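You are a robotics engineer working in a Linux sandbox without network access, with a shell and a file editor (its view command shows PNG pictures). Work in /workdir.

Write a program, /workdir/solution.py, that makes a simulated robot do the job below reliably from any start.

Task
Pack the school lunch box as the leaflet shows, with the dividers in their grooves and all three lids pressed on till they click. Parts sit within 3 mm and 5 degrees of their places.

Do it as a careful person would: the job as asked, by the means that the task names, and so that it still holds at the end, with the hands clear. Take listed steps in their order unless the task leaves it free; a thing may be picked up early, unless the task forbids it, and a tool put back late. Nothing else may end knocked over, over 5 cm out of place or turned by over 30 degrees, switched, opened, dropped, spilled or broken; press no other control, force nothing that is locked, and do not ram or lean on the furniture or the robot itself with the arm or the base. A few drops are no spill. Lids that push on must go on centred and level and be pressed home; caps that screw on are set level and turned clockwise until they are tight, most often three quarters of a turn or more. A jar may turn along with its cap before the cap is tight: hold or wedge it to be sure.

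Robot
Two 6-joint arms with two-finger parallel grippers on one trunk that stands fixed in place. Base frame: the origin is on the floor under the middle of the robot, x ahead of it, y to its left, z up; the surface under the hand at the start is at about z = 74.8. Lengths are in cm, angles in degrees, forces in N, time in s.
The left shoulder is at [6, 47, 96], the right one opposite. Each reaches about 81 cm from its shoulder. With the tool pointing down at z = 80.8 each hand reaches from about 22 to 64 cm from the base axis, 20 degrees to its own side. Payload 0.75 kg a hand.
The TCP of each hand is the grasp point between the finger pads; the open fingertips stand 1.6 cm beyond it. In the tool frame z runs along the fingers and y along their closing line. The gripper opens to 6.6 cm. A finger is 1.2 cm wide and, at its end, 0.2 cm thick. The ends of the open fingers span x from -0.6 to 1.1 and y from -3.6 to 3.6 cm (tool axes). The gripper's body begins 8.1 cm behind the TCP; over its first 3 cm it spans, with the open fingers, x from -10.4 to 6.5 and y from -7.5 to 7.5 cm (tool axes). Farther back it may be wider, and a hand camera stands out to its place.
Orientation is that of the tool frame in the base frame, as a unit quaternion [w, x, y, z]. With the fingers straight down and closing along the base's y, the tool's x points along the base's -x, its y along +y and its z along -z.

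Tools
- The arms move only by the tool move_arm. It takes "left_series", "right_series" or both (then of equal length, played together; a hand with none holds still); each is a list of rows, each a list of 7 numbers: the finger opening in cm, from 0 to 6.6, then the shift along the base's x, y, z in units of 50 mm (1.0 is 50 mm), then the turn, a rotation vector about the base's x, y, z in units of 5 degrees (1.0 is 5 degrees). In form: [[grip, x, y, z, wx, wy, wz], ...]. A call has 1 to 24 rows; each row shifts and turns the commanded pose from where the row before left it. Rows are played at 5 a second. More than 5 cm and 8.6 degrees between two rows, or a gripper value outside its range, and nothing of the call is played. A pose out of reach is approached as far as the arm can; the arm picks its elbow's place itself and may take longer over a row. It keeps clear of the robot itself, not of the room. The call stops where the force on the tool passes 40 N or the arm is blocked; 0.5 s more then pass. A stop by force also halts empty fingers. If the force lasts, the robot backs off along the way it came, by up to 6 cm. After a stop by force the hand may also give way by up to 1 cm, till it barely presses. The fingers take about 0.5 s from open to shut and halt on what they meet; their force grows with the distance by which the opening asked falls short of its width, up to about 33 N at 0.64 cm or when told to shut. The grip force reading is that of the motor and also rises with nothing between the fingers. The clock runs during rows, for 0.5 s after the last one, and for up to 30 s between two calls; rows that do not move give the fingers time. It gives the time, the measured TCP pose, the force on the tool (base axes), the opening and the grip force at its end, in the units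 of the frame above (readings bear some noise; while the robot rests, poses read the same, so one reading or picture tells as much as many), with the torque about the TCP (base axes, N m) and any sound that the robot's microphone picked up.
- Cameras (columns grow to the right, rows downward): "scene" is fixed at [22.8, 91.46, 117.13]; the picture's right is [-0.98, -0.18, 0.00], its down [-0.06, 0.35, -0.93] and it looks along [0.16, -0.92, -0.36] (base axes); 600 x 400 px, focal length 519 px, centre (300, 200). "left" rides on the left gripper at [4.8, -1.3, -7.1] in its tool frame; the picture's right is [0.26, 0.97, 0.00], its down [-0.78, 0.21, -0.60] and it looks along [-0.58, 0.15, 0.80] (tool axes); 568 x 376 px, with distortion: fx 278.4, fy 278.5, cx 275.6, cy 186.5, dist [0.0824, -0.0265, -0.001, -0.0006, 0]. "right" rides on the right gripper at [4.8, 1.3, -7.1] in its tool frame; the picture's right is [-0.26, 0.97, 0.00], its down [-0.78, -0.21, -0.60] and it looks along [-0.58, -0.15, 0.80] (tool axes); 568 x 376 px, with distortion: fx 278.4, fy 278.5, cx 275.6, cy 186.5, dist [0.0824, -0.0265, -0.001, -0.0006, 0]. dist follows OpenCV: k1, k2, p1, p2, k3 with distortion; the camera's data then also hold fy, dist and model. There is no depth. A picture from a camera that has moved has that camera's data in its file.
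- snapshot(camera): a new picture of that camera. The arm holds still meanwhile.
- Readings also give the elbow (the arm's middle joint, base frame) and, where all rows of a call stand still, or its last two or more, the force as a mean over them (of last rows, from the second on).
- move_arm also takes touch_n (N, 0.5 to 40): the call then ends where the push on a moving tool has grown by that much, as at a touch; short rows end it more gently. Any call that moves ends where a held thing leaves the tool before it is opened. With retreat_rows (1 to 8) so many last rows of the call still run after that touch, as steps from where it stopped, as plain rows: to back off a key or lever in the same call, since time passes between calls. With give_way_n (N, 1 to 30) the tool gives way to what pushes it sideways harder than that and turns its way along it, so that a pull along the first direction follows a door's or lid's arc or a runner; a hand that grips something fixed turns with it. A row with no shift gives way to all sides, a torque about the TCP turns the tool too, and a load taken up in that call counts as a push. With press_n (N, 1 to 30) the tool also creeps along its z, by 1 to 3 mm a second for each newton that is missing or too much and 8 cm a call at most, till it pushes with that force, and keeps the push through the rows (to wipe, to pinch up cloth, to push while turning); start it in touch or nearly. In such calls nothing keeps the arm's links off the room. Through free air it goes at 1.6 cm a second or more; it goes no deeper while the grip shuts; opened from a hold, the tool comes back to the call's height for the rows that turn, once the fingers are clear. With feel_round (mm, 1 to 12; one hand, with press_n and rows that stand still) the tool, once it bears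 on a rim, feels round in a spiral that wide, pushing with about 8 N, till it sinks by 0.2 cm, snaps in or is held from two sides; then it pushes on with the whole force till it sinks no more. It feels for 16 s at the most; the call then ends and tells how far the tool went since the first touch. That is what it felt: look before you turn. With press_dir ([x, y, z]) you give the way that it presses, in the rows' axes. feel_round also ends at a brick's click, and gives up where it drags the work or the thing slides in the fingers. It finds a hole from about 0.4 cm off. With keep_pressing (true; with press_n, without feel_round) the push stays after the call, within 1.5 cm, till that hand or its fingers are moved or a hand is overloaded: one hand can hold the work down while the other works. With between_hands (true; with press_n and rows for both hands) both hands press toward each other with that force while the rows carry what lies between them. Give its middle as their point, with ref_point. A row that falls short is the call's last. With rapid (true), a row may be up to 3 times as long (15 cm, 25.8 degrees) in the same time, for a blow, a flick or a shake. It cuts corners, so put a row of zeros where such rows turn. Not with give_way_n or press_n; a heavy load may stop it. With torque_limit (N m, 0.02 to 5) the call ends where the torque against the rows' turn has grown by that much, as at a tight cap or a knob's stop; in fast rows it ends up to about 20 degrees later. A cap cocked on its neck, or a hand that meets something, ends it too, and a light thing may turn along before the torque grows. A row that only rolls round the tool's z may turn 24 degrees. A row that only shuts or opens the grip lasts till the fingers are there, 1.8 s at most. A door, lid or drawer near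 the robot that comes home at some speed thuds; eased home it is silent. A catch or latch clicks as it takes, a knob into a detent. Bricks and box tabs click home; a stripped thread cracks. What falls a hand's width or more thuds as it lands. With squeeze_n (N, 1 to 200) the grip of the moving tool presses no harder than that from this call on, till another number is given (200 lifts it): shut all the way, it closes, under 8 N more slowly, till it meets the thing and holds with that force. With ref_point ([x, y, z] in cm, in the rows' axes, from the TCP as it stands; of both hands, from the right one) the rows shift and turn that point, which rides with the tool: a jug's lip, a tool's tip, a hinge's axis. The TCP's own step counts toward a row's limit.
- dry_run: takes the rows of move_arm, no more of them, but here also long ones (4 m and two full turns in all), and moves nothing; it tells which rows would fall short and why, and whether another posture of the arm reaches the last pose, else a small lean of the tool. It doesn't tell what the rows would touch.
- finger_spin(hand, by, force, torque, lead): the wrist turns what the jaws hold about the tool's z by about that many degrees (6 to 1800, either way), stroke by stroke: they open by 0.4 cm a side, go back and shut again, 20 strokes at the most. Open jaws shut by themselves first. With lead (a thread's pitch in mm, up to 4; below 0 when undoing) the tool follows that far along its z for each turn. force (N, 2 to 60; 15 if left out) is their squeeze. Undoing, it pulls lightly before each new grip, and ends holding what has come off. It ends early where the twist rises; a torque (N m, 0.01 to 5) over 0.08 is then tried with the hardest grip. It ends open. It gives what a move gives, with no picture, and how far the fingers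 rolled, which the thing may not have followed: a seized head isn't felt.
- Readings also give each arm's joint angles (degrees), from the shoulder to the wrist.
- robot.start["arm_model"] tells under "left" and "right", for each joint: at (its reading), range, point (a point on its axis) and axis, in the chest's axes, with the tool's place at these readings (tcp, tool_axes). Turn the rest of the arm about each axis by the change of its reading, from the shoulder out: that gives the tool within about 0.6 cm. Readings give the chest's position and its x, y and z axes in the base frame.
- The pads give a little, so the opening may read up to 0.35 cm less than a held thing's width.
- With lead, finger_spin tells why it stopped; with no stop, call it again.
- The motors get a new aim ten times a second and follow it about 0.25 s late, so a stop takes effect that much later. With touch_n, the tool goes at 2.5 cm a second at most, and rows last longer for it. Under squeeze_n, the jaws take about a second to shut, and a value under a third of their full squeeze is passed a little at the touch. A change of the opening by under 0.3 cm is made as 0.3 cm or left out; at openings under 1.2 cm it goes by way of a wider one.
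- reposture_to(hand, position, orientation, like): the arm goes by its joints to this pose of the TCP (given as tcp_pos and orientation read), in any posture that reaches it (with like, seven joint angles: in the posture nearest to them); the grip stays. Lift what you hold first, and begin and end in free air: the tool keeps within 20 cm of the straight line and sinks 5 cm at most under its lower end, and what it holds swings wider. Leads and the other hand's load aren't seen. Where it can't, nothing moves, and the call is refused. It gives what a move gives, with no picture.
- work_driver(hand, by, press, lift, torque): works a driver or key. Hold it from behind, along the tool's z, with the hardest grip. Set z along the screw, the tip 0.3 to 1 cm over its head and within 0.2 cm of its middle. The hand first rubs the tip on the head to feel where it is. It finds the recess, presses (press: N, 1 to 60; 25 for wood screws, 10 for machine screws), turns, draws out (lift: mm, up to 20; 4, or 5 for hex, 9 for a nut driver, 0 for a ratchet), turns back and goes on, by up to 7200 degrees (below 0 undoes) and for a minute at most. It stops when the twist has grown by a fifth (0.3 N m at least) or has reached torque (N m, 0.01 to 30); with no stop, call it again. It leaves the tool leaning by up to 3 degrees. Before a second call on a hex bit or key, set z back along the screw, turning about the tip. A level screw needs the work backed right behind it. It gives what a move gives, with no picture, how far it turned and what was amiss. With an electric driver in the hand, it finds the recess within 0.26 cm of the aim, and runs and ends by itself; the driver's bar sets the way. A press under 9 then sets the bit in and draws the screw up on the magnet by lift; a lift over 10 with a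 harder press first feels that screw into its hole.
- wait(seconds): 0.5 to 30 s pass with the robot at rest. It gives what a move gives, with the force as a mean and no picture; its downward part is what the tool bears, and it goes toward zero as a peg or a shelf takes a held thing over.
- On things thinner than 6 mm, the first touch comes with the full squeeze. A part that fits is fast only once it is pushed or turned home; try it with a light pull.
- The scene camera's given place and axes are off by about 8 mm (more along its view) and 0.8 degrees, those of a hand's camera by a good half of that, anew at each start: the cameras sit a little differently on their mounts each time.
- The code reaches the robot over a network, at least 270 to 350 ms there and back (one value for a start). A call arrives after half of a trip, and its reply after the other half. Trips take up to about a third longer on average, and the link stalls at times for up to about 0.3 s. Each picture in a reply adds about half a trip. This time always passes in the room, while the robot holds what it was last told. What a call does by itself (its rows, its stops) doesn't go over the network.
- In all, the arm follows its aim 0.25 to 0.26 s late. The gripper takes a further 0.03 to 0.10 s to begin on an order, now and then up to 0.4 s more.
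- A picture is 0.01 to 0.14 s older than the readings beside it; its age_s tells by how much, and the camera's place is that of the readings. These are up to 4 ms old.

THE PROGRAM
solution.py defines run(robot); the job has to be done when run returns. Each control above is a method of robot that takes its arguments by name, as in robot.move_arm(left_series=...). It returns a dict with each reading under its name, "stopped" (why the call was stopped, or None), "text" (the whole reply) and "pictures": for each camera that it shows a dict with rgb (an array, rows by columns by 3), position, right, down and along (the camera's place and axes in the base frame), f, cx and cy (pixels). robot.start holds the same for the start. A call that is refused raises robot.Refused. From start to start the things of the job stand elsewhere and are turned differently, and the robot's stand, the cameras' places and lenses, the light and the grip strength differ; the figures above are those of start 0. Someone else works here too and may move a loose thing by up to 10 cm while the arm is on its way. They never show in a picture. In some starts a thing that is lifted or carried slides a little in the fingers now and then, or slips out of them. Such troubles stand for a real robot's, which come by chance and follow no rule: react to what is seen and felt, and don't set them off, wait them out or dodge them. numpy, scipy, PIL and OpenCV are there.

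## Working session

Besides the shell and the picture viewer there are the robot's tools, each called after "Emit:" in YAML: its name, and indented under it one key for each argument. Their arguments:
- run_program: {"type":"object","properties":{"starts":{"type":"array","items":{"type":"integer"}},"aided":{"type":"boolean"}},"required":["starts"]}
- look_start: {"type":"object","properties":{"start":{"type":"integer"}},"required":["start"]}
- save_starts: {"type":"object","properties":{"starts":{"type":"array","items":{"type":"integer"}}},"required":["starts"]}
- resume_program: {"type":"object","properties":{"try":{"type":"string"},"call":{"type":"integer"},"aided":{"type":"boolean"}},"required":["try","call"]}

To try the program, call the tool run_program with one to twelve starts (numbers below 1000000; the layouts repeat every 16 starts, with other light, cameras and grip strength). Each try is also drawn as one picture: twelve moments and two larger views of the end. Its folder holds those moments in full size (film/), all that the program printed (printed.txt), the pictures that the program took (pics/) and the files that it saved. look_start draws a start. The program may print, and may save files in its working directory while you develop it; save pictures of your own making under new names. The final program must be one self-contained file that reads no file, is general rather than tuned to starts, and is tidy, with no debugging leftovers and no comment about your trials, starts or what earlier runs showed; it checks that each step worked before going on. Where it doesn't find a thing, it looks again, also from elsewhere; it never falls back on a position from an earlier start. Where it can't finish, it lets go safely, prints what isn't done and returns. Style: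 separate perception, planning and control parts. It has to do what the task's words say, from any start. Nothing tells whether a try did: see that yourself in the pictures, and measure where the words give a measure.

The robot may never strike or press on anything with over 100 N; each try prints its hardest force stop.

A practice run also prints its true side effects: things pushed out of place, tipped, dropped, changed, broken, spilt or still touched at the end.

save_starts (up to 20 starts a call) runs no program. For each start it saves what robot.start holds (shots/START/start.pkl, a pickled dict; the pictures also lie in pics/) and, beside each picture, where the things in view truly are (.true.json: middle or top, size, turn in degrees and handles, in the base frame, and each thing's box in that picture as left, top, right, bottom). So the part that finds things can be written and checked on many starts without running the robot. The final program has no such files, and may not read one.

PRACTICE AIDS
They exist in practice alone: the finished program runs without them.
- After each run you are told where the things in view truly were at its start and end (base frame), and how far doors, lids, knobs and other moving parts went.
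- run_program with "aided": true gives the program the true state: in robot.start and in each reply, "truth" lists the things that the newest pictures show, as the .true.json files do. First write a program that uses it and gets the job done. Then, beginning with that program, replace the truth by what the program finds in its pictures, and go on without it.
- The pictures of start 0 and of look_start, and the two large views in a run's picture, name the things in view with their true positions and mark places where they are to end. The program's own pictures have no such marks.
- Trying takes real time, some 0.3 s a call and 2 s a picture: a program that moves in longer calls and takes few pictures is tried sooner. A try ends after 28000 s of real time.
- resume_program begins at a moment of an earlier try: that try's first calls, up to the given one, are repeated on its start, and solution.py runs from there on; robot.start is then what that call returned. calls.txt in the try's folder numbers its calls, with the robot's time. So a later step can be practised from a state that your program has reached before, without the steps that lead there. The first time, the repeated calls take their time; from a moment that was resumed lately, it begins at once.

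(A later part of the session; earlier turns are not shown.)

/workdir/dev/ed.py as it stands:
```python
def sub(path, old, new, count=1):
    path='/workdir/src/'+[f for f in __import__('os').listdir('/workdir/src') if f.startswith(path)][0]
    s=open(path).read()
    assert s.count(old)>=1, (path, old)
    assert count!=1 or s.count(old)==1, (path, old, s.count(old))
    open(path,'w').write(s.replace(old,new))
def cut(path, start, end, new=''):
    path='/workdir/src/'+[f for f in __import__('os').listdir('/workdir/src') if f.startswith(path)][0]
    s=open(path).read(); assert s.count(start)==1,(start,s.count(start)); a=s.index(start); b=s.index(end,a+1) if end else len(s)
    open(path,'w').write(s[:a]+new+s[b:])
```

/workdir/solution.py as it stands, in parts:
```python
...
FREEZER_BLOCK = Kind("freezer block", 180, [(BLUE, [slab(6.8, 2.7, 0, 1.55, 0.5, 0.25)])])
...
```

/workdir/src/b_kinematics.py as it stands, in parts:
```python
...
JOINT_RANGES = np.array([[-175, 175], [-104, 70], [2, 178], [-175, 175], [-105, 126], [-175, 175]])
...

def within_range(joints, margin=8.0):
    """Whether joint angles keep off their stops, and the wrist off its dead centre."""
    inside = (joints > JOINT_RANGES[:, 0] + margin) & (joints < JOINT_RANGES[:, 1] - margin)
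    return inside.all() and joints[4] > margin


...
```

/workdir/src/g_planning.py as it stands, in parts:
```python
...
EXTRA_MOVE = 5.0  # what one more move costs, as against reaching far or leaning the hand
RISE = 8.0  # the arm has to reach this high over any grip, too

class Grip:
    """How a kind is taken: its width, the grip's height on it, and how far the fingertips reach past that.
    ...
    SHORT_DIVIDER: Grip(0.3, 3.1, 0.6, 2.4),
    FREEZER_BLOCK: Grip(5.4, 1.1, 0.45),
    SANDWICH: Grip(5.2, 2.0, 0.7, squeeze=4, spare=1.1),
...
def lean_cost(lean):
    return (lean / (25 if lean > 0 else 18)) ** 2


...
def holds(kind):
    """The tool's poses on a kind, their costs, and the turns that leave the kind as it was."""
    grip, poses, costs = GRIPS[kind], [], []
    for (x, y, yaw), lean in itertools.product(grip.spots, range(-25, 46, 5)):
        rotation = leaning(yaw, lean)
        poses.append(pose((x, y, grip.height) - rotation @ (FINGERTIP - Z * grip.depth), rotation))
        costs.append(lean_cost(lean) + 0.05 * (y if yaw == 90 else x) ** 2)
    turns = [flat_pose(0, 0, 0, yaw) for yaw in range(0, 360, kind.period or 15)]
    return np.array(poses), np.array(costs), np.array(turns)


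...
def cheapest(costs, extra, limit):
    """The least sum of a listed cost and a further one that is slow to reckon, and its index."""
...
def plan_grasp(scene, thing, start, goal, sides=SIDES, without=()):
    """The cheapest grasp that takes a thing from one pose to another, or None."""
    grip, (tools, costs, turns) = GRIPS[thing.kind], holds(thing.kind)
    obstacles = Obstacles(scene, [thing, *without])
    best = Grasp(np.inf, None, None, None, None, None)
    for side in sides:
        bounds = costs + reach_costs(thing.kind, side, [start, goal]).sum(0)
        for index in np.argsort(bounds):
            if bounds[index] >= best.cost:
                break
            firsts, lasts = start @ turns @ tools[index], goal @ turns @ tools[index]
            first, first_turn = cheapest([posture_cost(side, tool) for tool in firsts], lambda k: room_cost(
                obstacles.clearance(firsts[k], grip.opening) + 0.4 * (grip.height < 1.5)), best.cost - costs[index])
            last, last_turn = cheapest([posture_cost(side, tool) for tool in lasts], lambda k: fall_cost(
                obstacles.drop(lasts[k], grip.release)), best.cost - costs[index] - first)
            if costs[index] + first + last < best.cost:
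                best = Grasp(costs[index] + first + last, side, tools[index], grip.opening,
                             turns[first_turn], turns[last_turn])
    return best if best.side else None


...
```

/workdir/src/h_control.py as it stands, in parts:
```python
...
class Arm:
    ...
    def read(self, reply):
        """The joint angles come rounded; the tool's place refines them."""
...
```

```bash
cd /workdir && python3 - <<'EOF'
exec(open('/workdir/dev/ed.py').read())
sub('b','''    inside = (joints > JOINT_RANGES[:, 0] + margin) & (joints < JOINT_RANGES[:, 1] - margin)
''','''    margins = margin * np.array([1, 0.3, 1, 1, 1, 1])
    inside = (joints > JOINT_RANGES[:, 0] + margins) & (joints < JOINT_RANGES[:, 1] - margins)
''')
sub('b','def within_range(joints, margin=8.0):','def within_range(joints, margin):')
sub('g','FREEZER_BLOCK: Grip(5.4, 1.1, 0.45),','FREEZER_BLOCK: Grip(5.4, 1.1, 0.45, 6.4, [(x, 0, 0) for x in (0, -1.5, -3)]),')
sub('g','costs.append(lean_cost(lean) + 0.05 * (y if yaw == 90 else x) ** 2)','costs.append(lean_cost(lean) + (0.3 if kind is FREEZER_BLOCK else 0.05) * (y if yaw == 90 else x) ** 2)')
sub('g','''            last, last_turn = cheapest(''','''            if first_turn is None:
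                continue
            last, last_turn = cheapest(''')
sub('g','RISE = 8.0 ','RISE = 7.0 ')
EOF
(python3 dev/stub.py 1 2 13 > tmp/s1.txt 2>&1 &  python3 dev/stub.py 10 12 14 > tmp/s2.txt 2>&1; wait); cat tmp/s1.txt tmp/s2.txt | uniq -c | cut -c1-900
```

```text
      1 1 8s sw:r0/l5->ASIDE[34.5 -7. ] | DRAG[35.5  9.8] l0/l-0 | long d:l1/l-0 | long d:l1/l-0 | short d:l0/l-0 | short d:l1/l10 | freezer block:r17/l35->ASIDE[49.5  6. ] | freezer block:l11/l25 | sw:l3/l30 | sw:r0/l-0->ASIDE[34.5 -7. ] | sw:l3/l25 | P pot:l5/l45 | Y pot:r5/l40 | P pot lid:r8/l45 | Y pot lid:r6/l45 | muffin:r3/l25 | satsuma:r5/l5 | box lid:l0/l-0
      1 2 4s satsuma:l0/l10->ASIDE[35.5 18. ] | DRAG[40.5  0.8] l1/l15 | long d:l1/l10 | long d:l4/l30 | short d:l0/l10 | short d:l4/l35 | freezer block:r19/l35 | sw:r5/l30 | sw:r3/l15 | P pot:r4/l40 | Y pot:r2/l35 | P pot lid:r5/l40 | Y pot lid:r3/l30 | muffin:r1/l15 | satsuma:l7/l20 | box lid:l2/l25
      1 13 7s satsuma:r0/l10->ASIDE[ 37.5 -12. ] | DRAG[35.5  4.8] l0/l5 | long d:l1/l-0 | long d:l1/l-10 | short d:l0/l-0 | short d:l1/l20 | freezer block:r15/l25 | sw:r6/l25 | sw:r4/l-15 | P pot:l2/l30 | Y pot:r3/l35 | P pot lid:r5/l45 | Y pot lid:r4/l35 | muffin:r1/l15 | satsuma:r3/l-0 | box lid:l1/l10
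      1 10 6s sw:r1/l-10->ASIDE[ 54.5 -27. ] | DRAG[40.5 -2.2] r2/l-10 | long d:l2/l20 | long d:l6/l35 | short d:l1/l15 | short d:l5/l40 | freezer block:r14/l25 | sw:r3/l20 | sw:r2/l10 | P pot:r3/l35 | Y pot:r1/l30 | P pot lid:r4/l35 | Y pot lid:r2/l25 | muffin:r1/l5 | satsuma:r2/l-0 | box lid:l3/l35
      1 12 7s sw:r1/l25->ASIDE[ 48.5 -28. ] | DRAG[45.5  4.8] l1/l15 | long d:l1/l15 | long d:l3/l30 | short d:l1/l10 | short d:l4/l35 | Y pot:r1/l25->ASIDE[ 45.5 -12. ] | P pot:r6/l45->ASIDE[58.5  0. ] | SLIDE[ 62.87 -19.82] | freezer block:r17/l40 | satsuma:r1/l20->ASIDE[ 53.5 -15. ] | muffin:r1/l25->ASIDE[ 60.5 -21. ] | Y pot lid:r4/l35->ASIDE[ 61.5 -12. ] | sw:r8/l45->ASIDE[ 66.5 -23. ] | sw:r0/l-0->ASIDE[ 50.5 -26. ] | satsuma:r1/l25->ASIDE[ 54.5 -12. ] | muffin:r4/l45->ASIDE[ 66.5 -16. ] | sw:r0/l-0->ASIDE[ 49.5 -31. ] | sw:r0/l-0->ASIDE[ 49.5 -31. ] | sw:r0/l-0->ASIDE[ 49.5 -31. ] | FAIL the sw can't be put in its place
      1 14 7s sw:l1/l20->ASIDE[59.5 26. ] | DRAG[35.5  9.8] l0/l-0 | long d:l1/l-0 | long d:l1/l-0 | short d:l0/l-0 | short d:l1/l10 | freezer block:r18/l35->ASIDE[49.5  6. ] | freezer block:l11/l25 | sw:l2/l20 | sw:r0/l-0->ASIDE[35.5 -7. ] | sw:l4/l25 | P pot:l5/l45 | Y pot:r5/l40 | P pot lid:r8/l45 | Y pot lid:l5/l40 | muffin:r3/l25 | satsuma:r5/l5 | box lid:l0/l-0
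```

```bash
cd /workdir && ls -la . src dev && wc -l src/*.py dev/*.py && cat dev/build.sh dev/ed.py
```

```text
.:
total 164
drwxr-xr-x 12 agent agent  4096 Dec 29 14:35 .
drwxr-xr-x 22 root  root   4096 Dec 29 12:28 ..
drwxr-xr-x  3 agent agent  4096 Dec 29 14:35 backup
drwxr-xr-x  2 agent agent  4096 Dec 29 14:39 dev
drwxr-xr-x  2 agent agent  4096 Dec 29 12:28 pics
drwxr-xr-x 16 agent agent  4096 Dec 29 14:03 runs
drwxr-xr-x 18 agent agent  4096 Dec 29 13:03 shots
-rw-r--r--  1 agent agent 95308 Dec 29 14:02 solution.py
drwxr-xr-x  2 agent agent  4096 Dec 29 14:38 src
drwxr-xr-x  2 agent agent  4096 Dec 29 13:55 src_old
drwxr-xr-x  3 agent agent  4096 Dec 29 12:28 start0
drwxr-xr-x  2 agent agent  4096 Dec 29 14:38 tmp
-rw-r--r--  1 agent agent 19743 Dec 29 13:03 truths.txt
drwxr-xr-x  2 agent agent  4096 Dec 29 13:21 view

dev:
total 156
drwxr-xr-x  2 agent agent 4096 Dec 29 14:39 .
drwxr-xr-x 12 agent agent 4096 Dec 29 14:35 ..
-rw-r--r--  1 agent agent 1235 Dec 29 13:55 an.py
-rw-r--r--  1 agent agent 2877 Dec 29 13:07 base0.py
-rwxr-xr-x  1 agent agent  128 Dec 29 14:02 build.sh
-rw-r--r--  1 agent agent 1470 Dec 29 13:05 cam.py
-rw-r--r--  1 agent agent 8213 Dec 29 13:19 core1.py
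-rw-r--r--  1 agent agent  624 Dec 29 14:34 ed.py
-rw-r--r--  1 agent agent 3991 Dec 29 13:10 fit0.py
-rw-r--r--  1 agent agent 1202 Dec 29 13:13 kin0.py
-rw-r--r--  1 agent agent 7996 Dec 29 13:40 lab.py
-rw-r--r--  1 agent agent 1101 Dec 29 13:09 mont.py
-rw-r--r--  1 agent agent 3304 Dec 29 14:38 stub.py
-rw-r--r--  1 agent agent 1986 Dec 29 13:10 t1.py
-rw-r--r--  1 agent agent  818 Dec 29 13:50 t10.py
-rw-r--r--  1 agent agent  432 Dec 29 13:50 t11.py
-rw-r--r--  1 agent agent 4278 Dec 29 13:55 t12.py
-rw-r--r--  1 agent agent  738 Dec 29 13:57 t13.py
-rw-r--r--  1 agent agent 3977 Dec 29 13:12 t2.py
-rw-r--r--  1 agent agent 2086 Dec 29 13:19 t3.py
-rw-r--r--  1 agent agent 2979 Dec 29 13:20 t4.py
-rw-r--r--  1 agent agent  961 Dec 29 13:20 t5.py
-rw-r--r--  1 agent agent 2451 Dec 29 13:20 t6.py
-rw-r--r--  1 agent agent 1474 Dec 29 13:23 t7.py
-rw-r--r--  1 agent agent 1728 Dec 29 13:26 t8.py
-rw-r--r--  1 agent agent 1144 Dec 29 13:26 t9.py
-rw-r--r--  1 agent agent 5887 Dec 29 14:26 trace.py
-rw-r--r--  1 agent agent 1983 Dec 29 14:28 u1.py
-rw-r--r--  1 agent agent  733 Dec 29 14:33 u2.py
-rw-r--r--  1 agent agent  824 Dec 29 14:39 u3.py
-rw-r--r--  1 agent agent 1942 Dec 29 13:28 x1.py
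-rw-r--r--  1 agent agent 2768 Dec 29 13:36 x2.py
-rw-r--r--  1 agent agent 2620 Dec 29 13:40 x3.py
-rw-r--r--  1 agent agent 1839 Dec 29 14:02 x4.py

src:
total 136
drwxr-xr-x  2 agent agent  4096 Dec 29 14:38 .
drwxr-xr-x 12 agent agent  4096 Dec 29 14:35 ..
-rw-r--r--  1 agent agent  5860 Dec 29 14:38 a_geometry.py
-rw-r--r--  1 agent agent  4764 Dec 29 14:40 b_kinematics.py
-rw-r--r--  1 agent agent  6232 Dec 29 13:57 c_belief.py
-rw-r--r--  1 agent agent  9954 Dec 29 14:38 d_pictures.py
-rw-r--r--  1 agent agent  5568 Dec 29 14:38 e_things.py
-rw-r--r--  1 agent agent 17950 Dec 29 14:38 f_scene.py
-rw-r--r--  1 agent agent 20006 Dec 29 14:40 g_planning.py
-rw-r--r--  1 agent agent  6716 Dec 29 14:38 h_control.py
-rw-r--r--  1 agent agent 21528 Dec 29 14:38 i_skills.py
-rw-r--r--  1 agent agent 11427 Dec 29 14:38 j_job.py
   167 src/a_geometry.py
   113 src/b_kinematics.py
   152 src/c_belief.py
   191 src/d_pictures.py
   105 src/e_things.py
   326 src/f_scene.py
   401 src/g_planning.py
   128 src/h_control.py
   436 src/i_skills.py
   245 src/j_job.py
    20 dev/an.py
    52 dev/base0.py
    29 dev/cam.py
   139 dev/core1.py
    10 dev/ed.py
    73 dev/fit0.py
    23 dev/kin0.py
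   118 dev/lab.py
    16 dev/mont.py
    56 dev/stub.py
    35 dev/t1.py
    11 dev/t10.py
     6 dev/t11.py
    57 dev/t12.py
    10 dev/t13.py
    72 dev/t2.py
    32 dev/t3.py
    43 dev/t4.py
    15 dev/t5.py
    36 dev/t6.py
    33 dev/t7.py
    33 dev/t8.py
    21 dev/t9.py
    91 dev/trace.py
    32 dev/u1.py
    12 dev/u2.py
    15 dev/u3.py
    37 dev/x1.py
    38 dev/x2.py
    36 dev/x3.py
    26 dev/x4.py
  3491 total
#!/bin/bash
cd /workdir
cat src/*.py dev/trace.py "$@" > solution.py && python3 -m py_compile solution.py && rm -rf __pycache__
def sub(path, old, new, count=1):
    path='/workdir/src/'+[f for f in __import__('os').listdir('/workdir/src') if f.startswith(path)][0]
    s=open(path).read()
    assert s.count(old)>=1, (path, old)
    assert count!=1 or s.count(old)==1, (path, old, s.count(old))
    open(path,'w').write(s.replace(old,new))
def cut(path, start, end, new=''):
    path='/workdir/src/'+[f for f in __import__('os').listdir('/workdir/src') if f.startswith(path)][0]
    s=open(path).read(); assert s.count(start)==1,(start,s.count(start)); a=s.index(start); b=s.index(end,a+1) if end else len(s)
    open(path,'w').write(s[:a]+new+s[b:])
```

```bash
cd /workdir && cat src/a_geometry.py src/b_kinematics.py src/c_belief.py
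```

```text
"""Pack the school lunch box as its leaflet shows.

Lengths are in cm, angles in degrees, forces in N. A pose is a 4 x 4 matrix.
The file has five parts: geometry, the arms' kinematics, perception, planning
and control; the job itself comes last.
"""
import functools
import itertools
import re

import cv2
import numpy as np
from scipy.spatial import ConvexHull

# =============================================================================
# Geometry
# =============================================================================
DEG = np.pi / 180
X, Y, Z = np.eye(3)


def turn(vector):
    """Rotation matrix of a rotation vector in degrees."""
    return cv2.Rodrigues(np.asarray(vector, float) * DEG)[0]


def turn_vector(rotation):
    """Rotation vector, in degrees, of a rotation matrix."""
    r = rotation
    v = np.array([r[2, 1] - r[1, 2], r[0, 2] - r[2, 0], r[1, 0] - r[0, 1]]) / 2
    sine, cosine = np.linalg.norm(v), (np.trace(r) - 1) / 2
    if sine < 1e-7 and cosine < 0:
        return cv2.Rodrigues(np.ascontiguousarray(r))[0].ravel() / DEG
    return v / DEG * (np.arctan2(sine, cosine) / sine if sine > 1e-12 else 1.0)


def pose(position=(0, 0, 0), rotation=None):
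    result = np.eye(4)
    result[:3, 3] = position
    if rotation is not None:
        result[:3, :3] = rotation
    return result


def flat_pose(x, y, z, yaw=0.0):
    return pose((x, y, z), turn(Z * yaw))


def inverse(t):
    return pose(-t[:3, :3].T @ t[:3, 3], t[:3, :3].T)


def apply(t, points):
    return np.asarray(points, float) @ t[:3, :3].T + t[:3, 3]


def nudge(step):
    """The pose of a six-vector: a shift and a rotation vector."""
    return pose(step[:3], turn(step[3:]))


def step_of(t):
    """The inverse of nudge."""
    return np.r_[t[:3, 3], turn_vector(t[:3, :3])]


def shifted(t, shift):
    return pose(t[:3, 3] + shift, t[:3, :3])


def between(a, b, share):
    """The pose that share of the way from a to b."""
    rotation = turn(share * turn_vector(b[:3, :3] @ a[:3, :3].T)) @ a[:3, :3]
    return pose(a[:3, 3] + share * (b[:3, 3] - a[:3, 3]), rotation)


def gap(a, b):
    """Distance and angle between two poses."""
    step = step_of(inverse(a) @ b)
    return np.linalg.norm(step[:3]), np.linalg.norm(step[3:])


def yaw_of(t):
    return np.arctan2(t[1, 0], t[0, 0]) / DEG


def tilt_of(t):
    return np.arccos(np.clip(t[2, 2], -1, 1)) / DEG


def wrap(angle, period=360.0):
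    return (angle + period / 2) % period - period / 2


def quaternion_matrix(q):
    w, x, y, z = np.asarray(q, float) / np.linalg.norm(q)
    return np.array([
        [1 - 2 * (y * y + z * z), 2 * (x * y - w * z), 2 * (x * z + w * y)],
        [2 * (x * y + w * z), 1 - 2 * (x * x + z * z), 2 * (y * z - w * x)],
        [2 * (x * z - w * y), 2 * (y * z + w * x), 1 - 2 * (x * x + y * y)]])


class Solid:
    """A convex body, given by its corners."""

    def __init__(self, *corner_sets):
        hull = ConvexHull(np.vstack(corner_sets))
        self.corners = hull.points[hull.vertices]
        self.planes = np.unique(np.round(hull.equations, 3), axis=0)
        self.middle = (self.corners.min(0) + self.corners.max(0)) / 2
        self.radius = np.linalg.norm(self.corners - self.middle, axis=1).max()
        self.ridges = {(min(a, b), max(a, b)) for face in hull.simplices for a, b in zip(face, np.roll(face, 1))}
        self.points = hull.points

    def wire(self, spacing=0.4):
        """Close points along the edges."""
        ends = [self.points[[a, b]] for a, b in self.ridges]
        points = np.vstack([np.linspace(a, b, int(np.linalg.norm(b - a) / spacing) + 2) for a, b in ends])
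        return points[np.unique(np.round(points / spacing * 1.5), axis=0, return_index=True)[1]]

    def distance(self, points):
        """How far outside points lie at least; below zero, how deep inside."""
        return (points @ self.planes[:, :3].T + self.planes[:, 3]).max(-1)

    def entry(self, origin, directions):
        """Where rays enter, in lengths of their direction; inf for a miss."""
        result = np.full(directions.shape[:-1], np.inf)
        toward = self.middle - origin
        near = (directions @ toward) ** 2 > (toward @ toward - self.radius ** 2) * (directions ** 2).sum(-1)
        if near.any():
            speed = directions[near] @ self.planes[:, :3].T
            room = -(self.planes[:, :3] @ origin + self.planes[:, 3])
            at = room / np.where(np.abs(speed) < 1e-9, 1e-9, speed)
            enter = np.where(speed < -1e-9, at, 0.0).max(-1)
            leave = np.where(speed >= -1e-9, at, np.inf).min(-1)
            result[near] = np.where(np.maximum(enter, 0) < leave, enter, np.inf)
        return result


def ring(radius, z, count=40):
    angle = np.arange(count) * 2 * np.pi / count
    return np.c_[radius * np.cos(angle), radius * np.sin(angle), np.full(count, z)]


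def oblong(half_x, half_y, z, radius=0.0):
    """A level rectangle about the z axis, with rounded corners."""
    points = []
    for quarter, (sx, sy) in enumerate([(1, 1), (-1, 1), (-1, -1), (1, -1)]):
        angle = (quarter * 90 + np.linspace(0, 90, 4 if radius else 1)) * DEG
        points += [(sx * (half_x - radius) + radius * np.cos(a),
                    sy * (half_y - radius) + radius * np.sin(a), z) for a in angle]
    return np.array(points)


def block(xs, ys, zs):
    return Solid(list(itertools.product(xs, ys, zs)))


def lathe(*profile):
    """A convex solid of revolution from (radius, z) pairs."""
    return Solid(*[ring(radius, z) for radius, z in profile])


def slab(half_x, half_y, bottom, top, radius=0.0, bevel=0.0):
    """A level plate with rounded corners and bevelled edges."""
    layers = [(bevel, bottom), (0, bottom + bevel), (0, top - bevel), (bevel, top)]
    return Solid(*[oblong(half_x - inset, half_y - inset, z, max(radius - inset, 0)) for inset, z in layers])


# =============================================================================
# Kinematics
# =============================================================================
SIDES = ("left", "right")
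SHOULDERS = {"left": np.array([6.0, 47.0, 96.0]), "right": np.array([6.0, -47.0, 96.0])}
UPPER_ARM, UPPER_ARM_BEND, FOREARM, HAND = 30.594, 11.31, 30.0, 19.99
JOINT_RANGES = np.array([[-175, 175], [-104, 70], [2, 178], [-175, 175], [-105, 126], [-175, 175]])
DOWN = np.diag([-1.0, 1.0, -1.0])
OPEN = 6.6


def about_y(angle):
    c, s = np.cos(angle * DEG), np.sin(angle * DEG)
    return np.array([[c, 0, s], [0, 1, 0], [-s, 0, c]])


def about_z(angle):
    c, s = np.cos(angle * DEG), np.sin(angle * DEG)
    return np.array([[c, -s, 0], [s, c, 0], [0, 0, 1]])


def leaning(yaw, lean):
    """The tool pointing down, leaning forward about its level closing line."""
    return about_z(yaw) @ about_y(-lean) @ DOWN


def chain(side, joints):
    """The tool's pose, and each joint's point and axis."""
    waist = about_z(joints[0])
    forearm = waist @ about_y(joints[1] + joints[2])
    rolled = forearm @ about_z(joints[3])
    hand = rolled @ about_y(joints[4]) @ about_z(joints[5])
    shoulder = SHOULDERS[side]
    elbow = shoulder + (waist @ about_y(joints[1] + UPPER_ARM_BEND))[:, 2] * UPPER_ARM
    wrist = elbow + forearm[:, 2] * FOREARM
    points = np.array([shoulder, shoulder, elbow, wrist, wrist, wrist])
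    axes = np.array([Z, waist[:, 1], waist[:, 1], forearm[:, 2], rolled[:, 1], hand[:, 2]])
    return pose(wrist + hand[:, 2] * HAND, hand), points, axes


def tool_at(side, joints):
    return chain(side, joints)[0]


def wrist_of(tool):
    return tool[:3, 3] - tool[:3, 2] * HAND


def stretch(side, tool):
    """The distance from shoulder to wrist."""
    return np.linalg.norm(wrist_of(tool) - SHOULDERS[side])


def joints_for(side, tool):
    """The joint angles, elbow up, that put the tool at a pose."""
    x, y, z = wrist_of(tool) - SHOULDERS[side]
    cosine = (x * x + y * y + z * z - UPPER_ARM ** 2 - FOREARM ** 2) / (2 * UPPER_ARM * FOREARM)
    bend = np.arccos(np.clip(cosine, -1, 1))
    waist = np.arctan2(y, x) / DEG
    upper = (np.arctan2(np.hypot(x, y), z)
             - np.arctan2(FOREARM * np.sin(bend), UPPER_ARM + FOREARM * np.cos(bend))) / DEG
    rest = (about_z(waist) @ about_y(upper + bend / DEG)).T @ tool[:3, :3]
    return np.array([waist, upper - UPPER_ARM_BEND, bend / DEG + UPPER_ARM_BEND,
                     np.arctan2(rest[1, 2], rest[0, 2]) / DEG,
                     np.arccos(np.clip(rest[2, 2], -1, 1)) / DEG,
                     np.arctan2(rest[2, 1], -rest[2, 0]) / DEG])


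def lever_arms(side, joints, point):
    """How far a point that rides with the tool moves for a degree of each joint."""
    _, points, axes = chain(side, joints)
    return np.cross(axes, point - points).T * DEG


def within_range(joints, margin):
    """Whether joint angles keep off their stops, and the wrist off its dead centre."""
    margins = margin * np.array([1, 0.3, 1, 1, 1, 1])
    inside = (joints > JOINT_RANGES[:, 0] + margins) & (joints < JOINT_RANGES[:, 1] - margins)
    return inside.all() and joints[4] > margin


def yaw_and_lean(tool):
    """The tool's turn about the vertical, and the rotation vector of its lean after that turn."""
    rotation = tool[:3, :3] @ DOWN
    axis = np.cross(rotation[2], Z)
    lean = axis / (np.linalg.norm(axis) + 1e-12) * tilt_of(rotation)
    return yaw_of(rotation @ turn(-lean)), lean


def line(start, goal):
    """Close poses on the straight way from one pose to another."""
    distance, angle = gap(start, goal)
    return [between(start, goal, share) for share in np.linspace(0, 1, int(max(distance, angle / 3)) + 2)]


def sweep(side, start, goal):
    """Close poses along which the wrist goes straight and the hand turns the way its joints allow."""
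    (yaw, lean), (last_yaw, last_lean) = yaw_and_lean(start), yaw_and_lean(goal)
    short = wrap(last_yaw - yaw)
    for swing in (short, short - np.copysign(360, short)):
        count = int(max(gap(start, goal)[0] / 1.5, abs(swing) / 4, np.linalg.norm(last_lean - lean) / 3)) + 2
        path = []
        for share in np.linspace(0, 1, count):
            rotation = about_z(yaw + share * swing) @ turn(lean + share * (last_lean - lean)) @ DOWN
            position = (1 - share) * wrist_of(start) + share * wrist_of(goal) + HAND * rotation[:, 2]
            position[2] = (1 - share) * start[2, 3] + share * goal[2, 3]
            path.append(pose(position, rotation))
        joints = np.array([joints_for(side, tool) for tool in path])
        if np.abs(np.diff(joints, axis=0)).max() < 60 and all(within_range(q, 5.0) for q in joints[1:-1]):
            return path
    return None


# =============================================================================
# Perception: what is believed about the arms and the things
# =============================================================================
def carry_step(source, target):
    """The matrix that restates a small step of one pose as a step of another."""
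    relative = inverse(target) @ source
    rotation = relative[:3, :3]
    result = np.zeros((6, 6))
    result[:3, :3] = result[3:, 3:] = rotation
    result[:3, 3:] = np.cross(relative[:3, 3], rotation.T).T * DEG
    return result


class Belief:
    """An extended Kalman filter over a tree of frames, six numbers to each."""

    def __init__(self):
        self.frames = []
        self.covariance = np.zeros((0, 0))

    def add(self, frame, sigmas):
        size = len(self.covariance)
        self.frames.append(frame)
        self.covariance = np.pad(self.covariance, (0, 6))
        self.covariance[size:, size:] = np.diag(np.square(sigmas))
        return slice(size, size + 6)

    def doubt(self, frame, sigmas):
        """The frame may have moved by about that much along and about its own axes."""
        self.covariance[frame.slot, frame.slot] += np.diag(np.square(sigmas))

    def reset(self, frame, parent, local, sigmas):
        """Forget all about a frame and begin anew."""
        self.covariance[frame.slot] = self.covariance[:, frame.slot] = 0
        frame.parent, frame.local = parent, local
        self.doubt(frame, sigmas)

    def fade(self, frame, keep, sigmas):
        """Let a frame's local pose decay toward none at all."""
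        frame.local = nudge(keep * step_of(frame.local))
        self.covariance[frame.slot] *= keep
        self.covariance[:, frame.slot] *= keep
        self.doubt(frame, np.sqrt(1 - keep ** 2) * np.asarray(sigmas))

    def attach(self, frame, parent):
        """From now on the frame rides with that parent; None is the room."""
        at = frame.pose
        rows = frame.sensitivity(at) - (parent.sensitivity(at) if parent else 0)
        self.covariance[frame.slot] = rows @ self.covariance
        self.covariance[:, frame.slot] = self.covariance @ rows.T
        frame.parent, frame.local = parent, inverse(parent.pose) @ at if parent else at

    def relative(self, frame, viewer):
        """How the state's errors move a frame as seen from another, or in the room."""
        at = frame.pose
        return frame.sensitivity(at) - (viewer.sensitivity(at) if viewer else 0)

    def spread(self, frame, viewer=None):
        rows = self.relative(frame, viewer)
        return rows @ self.covariance @ rows.T

    def surprise(self, rows, misfit, noise):
        return misfit @ np.linalg.solve(rows @ self.covariance @ rows.T + noise, misfit)

    def update(self, rows, misfit, noise):
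        shared = self.covariance @ rows.T
        gain = np.linalg.solve(rows @ shared + noise, shared.T).T
        step = gain @ misfit
        covariance = self.covariance - gain @ shared.T
        self.covariance = (covariance + covariance.T) / 2 + np.diag((0.03 * step) ** 2)
        for frame in self.frames:
            frame.correct(step[frame.slot])


class Frame:
    """An uncertain pose, relative to a parent frame or to the room."""

    def __init__(self, belief, parent, local, sigmas):
        self.belief, self.parent, self.local = belief, parent, local
        self.slot = belief.add(self, sigmas)

    @property
    def pose(self):
        return self.parent.pose @ self.local if self.parent else self.local

    def sensitivity(self, at):
        """How the state's errors move a pose that rides with this frame."""
        rows = self.parent.sensitivity(at) if self.parent else np.zeros((6, len(self.belief.covariance)))
        rows[:, self.slot] += carry_step(self.pose, at)
        return rows

    def correct(self, step):
        self.local = self.local @ nudge(step)


class Flange:
    """The frame at an arm's end: its joints' readings are off by unknown angles."""

    def __init__(self, belief, side):
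        self.belief, self.side = belief, side
        self.readings, self.offsets = np.zeros(6), np.zeros(6)
        self.slot = belief.add(self, [0.9, 0.7, 0.7, 2.5, 2.0, 4.0])

    @property
    def pose(self):
        return tool_at(self.side, self.readings + self.offsets)

    def sensitivity(self, at):
        _, points, axes = chain(self.side, self.readings + self.offsets)
        rows = np.zeros((6, len(self.belief.covariance)))
        rows[:3, self.slot] = at[:3, :3].T @ np.cross(axes, at[:3, 3] - points).T * DEG
        rows[3:, self.slot] = at[:3, :3].T @ axes.T
        return rows

    def correct(self, step):
        self.offsets = self.offsets + step


def camera_mount(side):
    """The hand camera's nominal pose in the tool frame."""
    sign = 1 if side == "left" else -1
    right, along = np.array([0.2565 * sign, 0.9665, 0.0]), np.array([-0.5762, 0.153 * sign, 0.8028])
    along /= np.linalg.norm(along)
    right = (right - along * (right @ along)) / np.linalg.norm(right)
    return pose([4.8, -1.3 * sign, -7.05], np.stack([right, np.cross(along, right), along], 1))


class Hand:
    """Where a hand's fingers and camera truly are, given its arm's readings."""
    FLEX = [0.07, 0.07, 0.07, 0.12, 0.12, 0.12]

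    def __init__(self, belief, side):
        self.belief, self.side = belief, side
        self.flange = Flange(belief, side)
        self.flex = Frame(belief, self.flange, np.eye(4), self.FLEX)
        self.tool = Frame(belief, self.flex, np.eye(4), [0.1, 0.1, 0.15, 0.2, 0.2, 0.2])
        self.camera = Frame(belief, self.tool, camera_mount(side), [0.35, 0.35, 0.5, 0.4, 0.4, 0.4])
        self.opening = OPEN
        self.held = None

    def read(self, readings):
        """Take in the joint angles as the motors report them."""
        travel = np.linalg.norm(readings - self.flange.readings)
        self.belief.fade(self.flex, np.exp(-travel / 60), self.FLEX)
        self.flange.readings = readings

    def readings_for(self, tool):
        """What the joints will read when the tool truly is at a pose."""
        flange = tool @ inverse(self.flex.local @ self.tool.local)
        return joints_for(self.side, flange) - self.flange.offsets
```

```bash
cd /workdir && cat src/d_pictures.py src/e_things.py
```

```text
# =============================================================================
# Perception: fitting outlines to pictures
# =============================================================================
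class Colour:
    """A soft test of hue, saturation and brightness: each rises, holds and falls over four values."""

    def __init__(self, hue, saturation, brightness):
        self.limits = [hue] + [tuple(limits) + (300, 301)[:4 - len(limits)] for limits in (saturation, brightness)]

    def __call__(self, hsv):
        middle = np.mean(self.limits[0])
        hue = wrap(hsv[..., 0] - middle) + middle
        hue, saturation, brightness = [np.interp(value, limits, [0, 1, 1, 0]) for value, limits
                                       in zip((hue, hsv[..., 1], hsv[..., 2]), self.limits)]
        return np.maximum(hue, np.interp(hsv[..., 1], [0.05, 0.12], [1, 0])) * saturation * brightness


class Picture:
    """A picture with its lens model."""

    def __init__(self, data):
        self.data = data
        self.rgb = np.asarray(data["rgb"])[..., :3].astype(np.float32)
        self.size = np.array(self.rgb.shape[1::-1])
        self.focal = np.array([data["f"], data.get("fy", data["f"])], float)
        self.centre = np.array([data["cx"], data["cy"]], float) - 0.5
        self.lens = np.array(data.get("dist", np.zeros(5)), float)
        u, _, vt = np.linalg.svd(np.stack([data["right"], data["down"], data["along"]], 1))
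        self.given = pose(data["position"], u @ vt)
        smooth = cv2.GaussianBlur(self.rgb, (0, 0), 0.8)
        self.hsv, self.tones = cv2.cvtColor(smooth, cv2.COLOR_RGB2HSV), np.sqrt(smooth)
        self.masks = {}

    def pixels(self, points):
        """Where points in the camera's frame show."""
        flat = points[..., :2] / np.maximum(points[..., 2:], 0.05)
        x, y = flat[..., 0], flat[..., 1]
        k1, k2, p1, p2, _ = self.lens
        r2 = np.minimum(x * x + y * y, 2.5)
        gain = 1 + k1 * r2 + k2 * r2 * r2
        bent = np.stack([x * gain + 2 * p1 * x * y + p2 * (r2 + 2 * x * x),
                         y * gain + 2 * p2 * x * y + p1 * (r2 + 2 * y * y)], -1)
        return bent * self.focal + self.centre

    def rays(self, pixels):
        """Directions in the camera's frame, of unit depth."""
        flat = (np.asarray(pixels, float) - self.centre) / self.focal
        depth = np.ones_like(flat[..., :1])
        for _ in range(4):
            flat = flat + (pixels - self.pixels(np.concatenate([flat, depth], -1))) / self.focal / 1.04
        return np.concatenate([flat, depth], -1)

    def inside(self, pixels, margin=3):
        return ((pixels > margin) & (pixels < self.size - 1 - margin)).all(-1)

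    def mask(self, colour):
        if colour not in self.masks:
            self.masks[colour] = colour(self.hsv).astype(np.float32)
        return self.masks[colour]


def sample(image, pixels):
    """An image's values between its pixels."""
    spots = pixels.reshape(len(pixels), -1, 2).astype(np.float32)
    values = cv2.remap(image, spots[..., 0], spots[..., 1], cv2.INTER_LINEAR, borderMode=cv2.BORDER_REPLICATE)
    return values.reshape(pixels.shape[:-1] + image.shape[2:])


def hidden(rays, depths, screens):
    """Which rays meet a screen before that depth. A screen is (the camera's pose in its frame, solids)."""
    result = np.zeros(rays.shape[:-1], bool)
    for camera, solids in screens:
        directions = rays @ camera[:3, :3].T
        for solid in solids:
            result |= solid.entry(camera[:3, 3], directions) < depths
    return result


def silhouette(picture, solids, seen, spacing=4.0):
    """Evenly spaced points on the solids' outlines, and the outlines' directions there."""
    points, tangents = [np.zeros((0, 3))], [np.zeros((0, 3))]
    for solid in solids:
        corners = apply(seen, solid.corners)
        flat = corners[:, :2] / np.maximum(corners[:, 2:], 0.5)
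        order = cv2.convexHull(flat.astype(np.float32), returnPoints=False).ravel()
        a, b = order, np.roll(order, -1)
        ahead = (corners[a, 2] > 0.5) & (corners[b, 2] > 0.5)
        if not ahead.any():
            continue
        a, b = a[ahead], b[ahead]
        lengths = np.linalg.norm(flat[a] - flat[b], axis=1) * picture.focal[0]
        ends = np.cumsum(lengths)
        at = np.arange(spacing / 2, min(ends[-1], 2e4), spacing)
        edge = np.searchsorted(ends, at)
        share = 1 - (ends[edge] - at) / lengths[edge]
        a, b = a[edge], b[edge]
        share = share * corners[a, 2] / (share * corners[a, 2] + (1 - share) * corners[b, 2])
        tangents.append(solid.corners[b] - solid.corners[a])
        points.append(solid.corners[a] + share[:, None] * tangents[-1])
    return np.vstack(points), np.vstack(tangents)


def in_view(picture, points, tangents, solids, seen, screens, margin=3):
    """Those outline points that nothing hides, with their pixels and outward normals."""
    ahead = apply(seen, points)
    pixels = picture.pixels(ahead)
    along = picture.pixels(apply(seen, points + 1e-3 * tangents)) - pixels
    normals = np.c_[along[:, 1], -along[:, 0]] / (np.linalg.norm(along, axis=1, keepdims=True) + 1e-12)
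    keep = np.flatnonzero(picture.inside(pixels, margin))
    beyond = picture.rays(pixels[keep, None] + normals[keep, None] * np.array([[0.7], [3.0]]))
    keep = keep[~hidden(beyond, np.inf, [(inverse(seen), solids)]).any(1)]
    around = picture.rays(pixels[keep, None] + 4 * np.array([[1, 0], [-1, 0], [0, 1], [0, -1]]))
    keep = keep[~hidden(around, ahead[keep, 2:] - 0.15, screens).any(1)]
    return points[keep], pixels[keep], normals[keep]


def find_edges(picture, colour, pixels, normals, reach):
    """How far along each normal the colour ends, to a fraction of a pixel; nan where it doesn't."""
    offsets = np.arange(-reach - 3, reach + 3.01)
    line = pixels[:, None] + normals[:, None] * offsets[:, None]
    like, tones = sample(picture.mask(colour), line), sample(picture.tones, line)
    inner, outer = np.maximum(like[:, :-6], like[:, 1:-5]), np.minimum(like[:, 6:], like[:, 5:-1])
    step = np.linalg.norm(tones[:, 1:-5] + tones[:, 2:-4] - tones[:, 5:-1] - tones[:, 4:-2], axis=-1) / 2
    score = step / (step + 1.2) * np.sqrt(inner) * (1 - 0.65 * outer)
    best = np.argmax(score * (1 - 0.35 * np.abs(offsets[3:-3]) / reach), 1)
    edge = offsets[3:-3][best]
    across = np.arange(-3, 3.01, 0.5)
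    beside = np.c_[-normals[:, 1], normals[:, 0]][:, None, None] * np.array([[-1.2], [0], [1.2]])
    for _ in range(2):
        line = pixels[:, None] + normals[:, None] * (edge[:, None] + across)[..., None]
        shades = sample(picture.rgb, line[:, :, None] + beside).mean(2)
        near, far = shades[:, 1:4].mean(1, keepdims=True), shades[:, -4:-1].mean(1, keepdims=True)
        cover = ((shades - far) * (near - far)).sum(-1) / (((near - far) ** 2).sum(-1) + 1e-6)
        edge = edge + np.clip(np.clip(cover, 0, 1)[:, 2:-2].sum(1) / 2 - 2.25, -1, 1)
    return np.where(score[np.arange(len(best)), best] > 0.25, edge, np.nan)


def edge_slopes(picture, seen, points, normals):
    """How far outline points move along their normals for a step of the pose."""
    pixels = picture.pixels(apply(seen, points))
    moved = [picture.pixels(apply(seen @ nudge(1e-3 * step), points)) for step in np.eye(6)]
    return np.stack([((other - pixels) * normals).sum(1) * 1e3 for other in moved], 1)


class Fit:
    """The pose, in the camera's frame, at which outlines best lie on the edges of their colours.

    outlines(pose) lists a colour, points, pixels and normals for each part in view."""

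    def __init__(self, picture, outlines, guess, spread):
        self.pose, self.expected, self.matched = guess, 0, 0
        self.information, self.pull = np.zeros((6, 6)), np.zeros(6)
        parts = outlines(guess)
        if sum(len(part[1]) for part in parts) < 8:
            return
        slopes = np.vstack([edge_slopes(picture, guess, points, normals) for _, points, _, normals in parts])
        widest = 2.5 * np.sqrt(np.percentile(((slopes @ spread) * slopes).sum(1), 80))
        prior = np.linalg.inv(spread)
        for reach in [r for r in (36, 26, 18, 12, 8) if r < 1.4 * widest] + [6, 4, 3, 3]:
            self.refine(picture, parts, reach, prior, step_of(inverse(guess) @ self.pose))
            parts = outlines(self.pose)

    def refine(self, picture, parts, reach, prior, so_far):
        self.expected, self.matched = sum(len(part[1]) for part in parts), 0
        if self.expected < 8:
            return
        edges = np.concatenate([find_edges(picture, colour, pixels, normals, reach)
                                for colour, _, pixels, normals in parts])
        slopes = np.vstack([edge_slopes(picture, self.pose, points, normals) for _, points, _, normals in parts])
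        slopes, edges = slopes[np.isfinite(edges)], edges[np.isfinite(edges)]
        step, scale = np.zeros(6), max(reach / 4, 0.75)
        for tolerance in np.array([3, 3, 1, 1, 1, 1]) * scale:
            weights = 0.3 / scale ** 2 / (1 + ((edges - slopes @ step) / tolerance) ** 2) ** 2
            self.information = slopes.T @ (slopes * weights[:, None])
            step = np.linalg.solve(self.information + prior, slopes.T @ (weights * edges) - prior @ so_far)
        misses = edges - slopes @ step
        self.pose, self.pull = self.pose @ nudge(step), slopes.T @ (weights * misses)
        self.matched = int((np.abs(misses) < 1.5).sum())

    @property
    def share(self):
        return self.matched / max(self.expected, 1)

    def measurement(self, guess):
        """Rows and values of unit noise that measure the step from a guess to the true pose."""
        values, vectors = np.linalg.eigh(self.information)
        roots, vectors = np.sqrt(values[values > 1e-4]), vectors[:, values > 1e-4]
        rows = (vectors * roots).T
        return rows, rows @ step_of(inverse(guess) @ self.pose) + vectors.T @ self.pull / roots


# =============================================================================
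# Perception: what the things and the grippers look like
# =============================================================================
TABLE = 74.8
BOX_FLOOR = 0.33
MAT_HEIGHT = 1.2
MAT_HALF = (14.5, 13.5)
POT_LID_SEAT = 4.47

TEAL = Colour((150, 165, 198, 207), (0.12, 0.28), (8, 20))
PALE_TEAL = Colour((150, 165, 205, 215), (0.08, 0.18), (8, 20))
BLUE = Colour((194, 203, 228, 240), (0.15, 0.35), (20, 40))
PURPLE = Colour((232, 248, 300, 325), (0.1, 0.3), (8, 20))
YELLOW = Colour((34, 43, 64, 72), (0.15, 0.35), (25, 50))
GREEN = Colour((56, 64, 105, 130), (0.15, 0.35), (15, 30))
ORANGE = Colour((12, 20, 50, 58), (0.35, 0.65), (40, 110))
CREAM = Colour((15, 28, 66, 80), (-1, 0, 0.35, 0.6), (70, 150))
BROWN = Colour((-50, -35, 18, 28), (0.12, 0.3), (0, 5, 130, 230))
WOOD = Colour((8, 16, 38, 46), (0.25, 0.4), (15, 30))
GREY = Colour((-200, -190, 190, 200), (-1, 0, 0.2, 0.38), (10, 25))
BLACK = Colour((-200, -190, 190, 200), (-1, 0, 1, 2), (-1, 0, 70, 130))


class Kind:
    """A kind of thing. Its frame stands on the middle of its foot; fingers close along its y.

    It looks the same after a turn by its period, and a round thing has the period 0."""

    def __init__(self, name, period, looks, body=None):
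        self.name, self.period, self.looks = name, period, looks
        self.body = body or [solid for _, solids in looks for solid in solids]
        self.wire = np.vstack([solid.wire() for solid in self.body])
        self.height = self.wire[:, 2].max()
        self.radius = np.linalg.norm(self.wire[:, :2], axis=1).max()
        self.foot = self.wire[self.wire[:, 2] < 0.3]


def oval(radius, half_height, centre, lowest):
    """The profile of an ellipsoid, from a latitude up."""
    angles = np.linspace(lowest, 88, int((90 - lowest) / 12) + 2) * DEG
    return list(zip(radius * np.cos(angles), centre + half_height * np.sin(angles)))


def pot_kinds(name, colour):
    """A snack pot, its lid, and the two as one."""
    cup = lathe((2.15, 0), (2.3, 0.15), (2.53, 4.0))
    collar = lathe((2.67, 3.95), (2.77, 4.1), (2.56, 4.9), (2.46, 5.0))
    lid, lid_on = [lathe((2.83, z), (2.85, z + 1.09), (2.74, z + 1.2)) for z in (0, POT_LID_SEAT)]
    return (Kind(f"{name} pot", 0, [(colour, [cup, collar])]), Kind(f"{name} pot lid", 0, [(colour, [lid])]),
            Kind(f"closed {name} pot", 0, [(colour, [cup, collar, lid_on])]))


BOX = Kind("lunch box", 180, [(TEAL, [Solid(oblong(7.8, 10.8, 4.6, 0.6), oblong(7.8, 10.8, 0.3, 0.6),
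                                            oblong(7.6, 10.6, 0, 0.6)), slab(8.2, 11.2, 3.45, 3.75, 0.1)])],
           [block((s * 7.5, s * 7.8), (-10.8, 10.8), (0, 4.6)) for s in (1, -1)]
           + [block((-7.8, 7.8), (s * 10.5, s * 10.8), (0, 4.6)) for s in (1, -1)]
           + [block((s * 7.8, s * 8.2), (-11.2, 11.2), (3.45, 3.75)) for s in (1, -1)]
           + [block((-8.2, 8.2), (s * 10.8, s * 11.2), (3.45, 3.75)) for s in (1, -1)])
MAT = Kind("mat", 180, [(GREY, [slab(*MAT_HALF, 0, MAT_HEIGHT, 1.0, 0.1)])])
LONG_DIVIDER = Kind("long divider", 360, [(GREEN, [slab(7.45, 0.15, 0, 4.1), block((-0.5, 0.5), (0, 0.65), (0, 3.9))])])
SHORT_DIVIDER = Kind("short divider", 180, [(ORANGE, [slab(3.3, 0.15, 0, 4.1)])])
FREEZER_BLOCK = Kind("freezer block", 180, [(BLUE, [slab(6.8, 2.7, 0, 1.55, 0.5, 0.25)])])
SANDWICH = Kind("sandwich", 180, [(CREAM, [slab(3.1, 2.6, 0, 2.7, 0.3, 0.1)])])
PURPLE_POT, PURPLE_LID, CLOSED_PURPLE_POT = pot_kinds("purple", PURPLE)
YELLOW_POT, YELLOW_LID, CLOSED_YELLOW_POT = pot_kinds("yellow", YELLOW)
MUFFIN = Kind("muffin", 0, [(BROWN, [lathe((1.85, 0), (2.55, 2.8)), lathe((2.4, 2.55), *oval(2.7, 1.7, 2.95, 0))])])
SATSUMA = Kind("satsuma", 0, [(ORANGE, [lathe(*oval(2.7, 2.25, 1.9, -57.5))])])
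BOX_LID = Kind("box lid", 180, [(GREEN, [slab(4.0, 0.75, 3.0, 5.0, 0.3, 0.15)]),
                                (PALE_TEAL, [slab(11.15, 8.15, 0, 3.0, 0.15)])])

DIVIDERS = (LONG_DIVIDER, SHORT_DIVIDER)
LIDS = (PURPLE_LID, YELLOW_LID, BOX_LID)

FINGERTIP = np.array([0.45, 0.0, 1.6])


@functools.lru_cache(maxsize=None)
def finger_solids(millimetres):
    blade = [(0.96, 0, 1.6), (-0.07, 0, 1.6), (0.96, 0.07, 1.6), (-0.07, 0.07, 1.6),
             (-2.39, 0.59, -5.5), (2.45, 0.5, -5.5), (2.1, 2.35, -3.9), (-1.9, 2.35, -3.9)]
    root = list(itertools.product((-2, 3.05), (0.1, 2.9), (-5.15, -7.5))) + [(2.1, 2.9, -4.3), (2.1, 0.1, -4.3)]
    return [Solid((np.array(part) + Y * millimetres / 20) * [1, sign, 1]) for part in (blade, root) for sign in (1, -1)]


def fingers(opening):
    return finger_solids(int(round(opening * 10)))


PALM = [block((-3.2, 3), (-7.6, 7.6), (-10.2, -8.1)), block((3, 6.5), (-2.8, 2.8), (-9.5, -7.1)),
        block((-11.5, -3), (-3.5, 3.5), (-14, -9.9)), block((-3.5, 3), (-3, 3), (-22, -10))]


def finger_edges(opening):
    """Points on those edges of the fingers that the hand's own camera sees sharply, and their directions."""
    corners = np.array([(0.96, 0, 1.6), (-0.07, 0, 1.6), (-1.57, 0.38, -3), (0.96, 0.07, 1.6), (1.91, 1.96, -3)])
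    points, tangents = [], []
    for sign in (1, -1):
        placed = (corners + Y * opening / 2) * [1, sign, 1]
        for a, b, shares in [(0, 1, np.linspace(0.25, 0.75, 8)), (1, 2, np.linspace(0.05, 0.8, 24)),
                             (4, 3, np.linspace(0.45, 0.95, 20))]:
            points += [placed[a] + share * (placed[b] - placed[a]) for share in shares]
            tangents += [sign * (placed[a] - placed[b])] * len(shares)
    return np.array(points), np.array(tangents)
```

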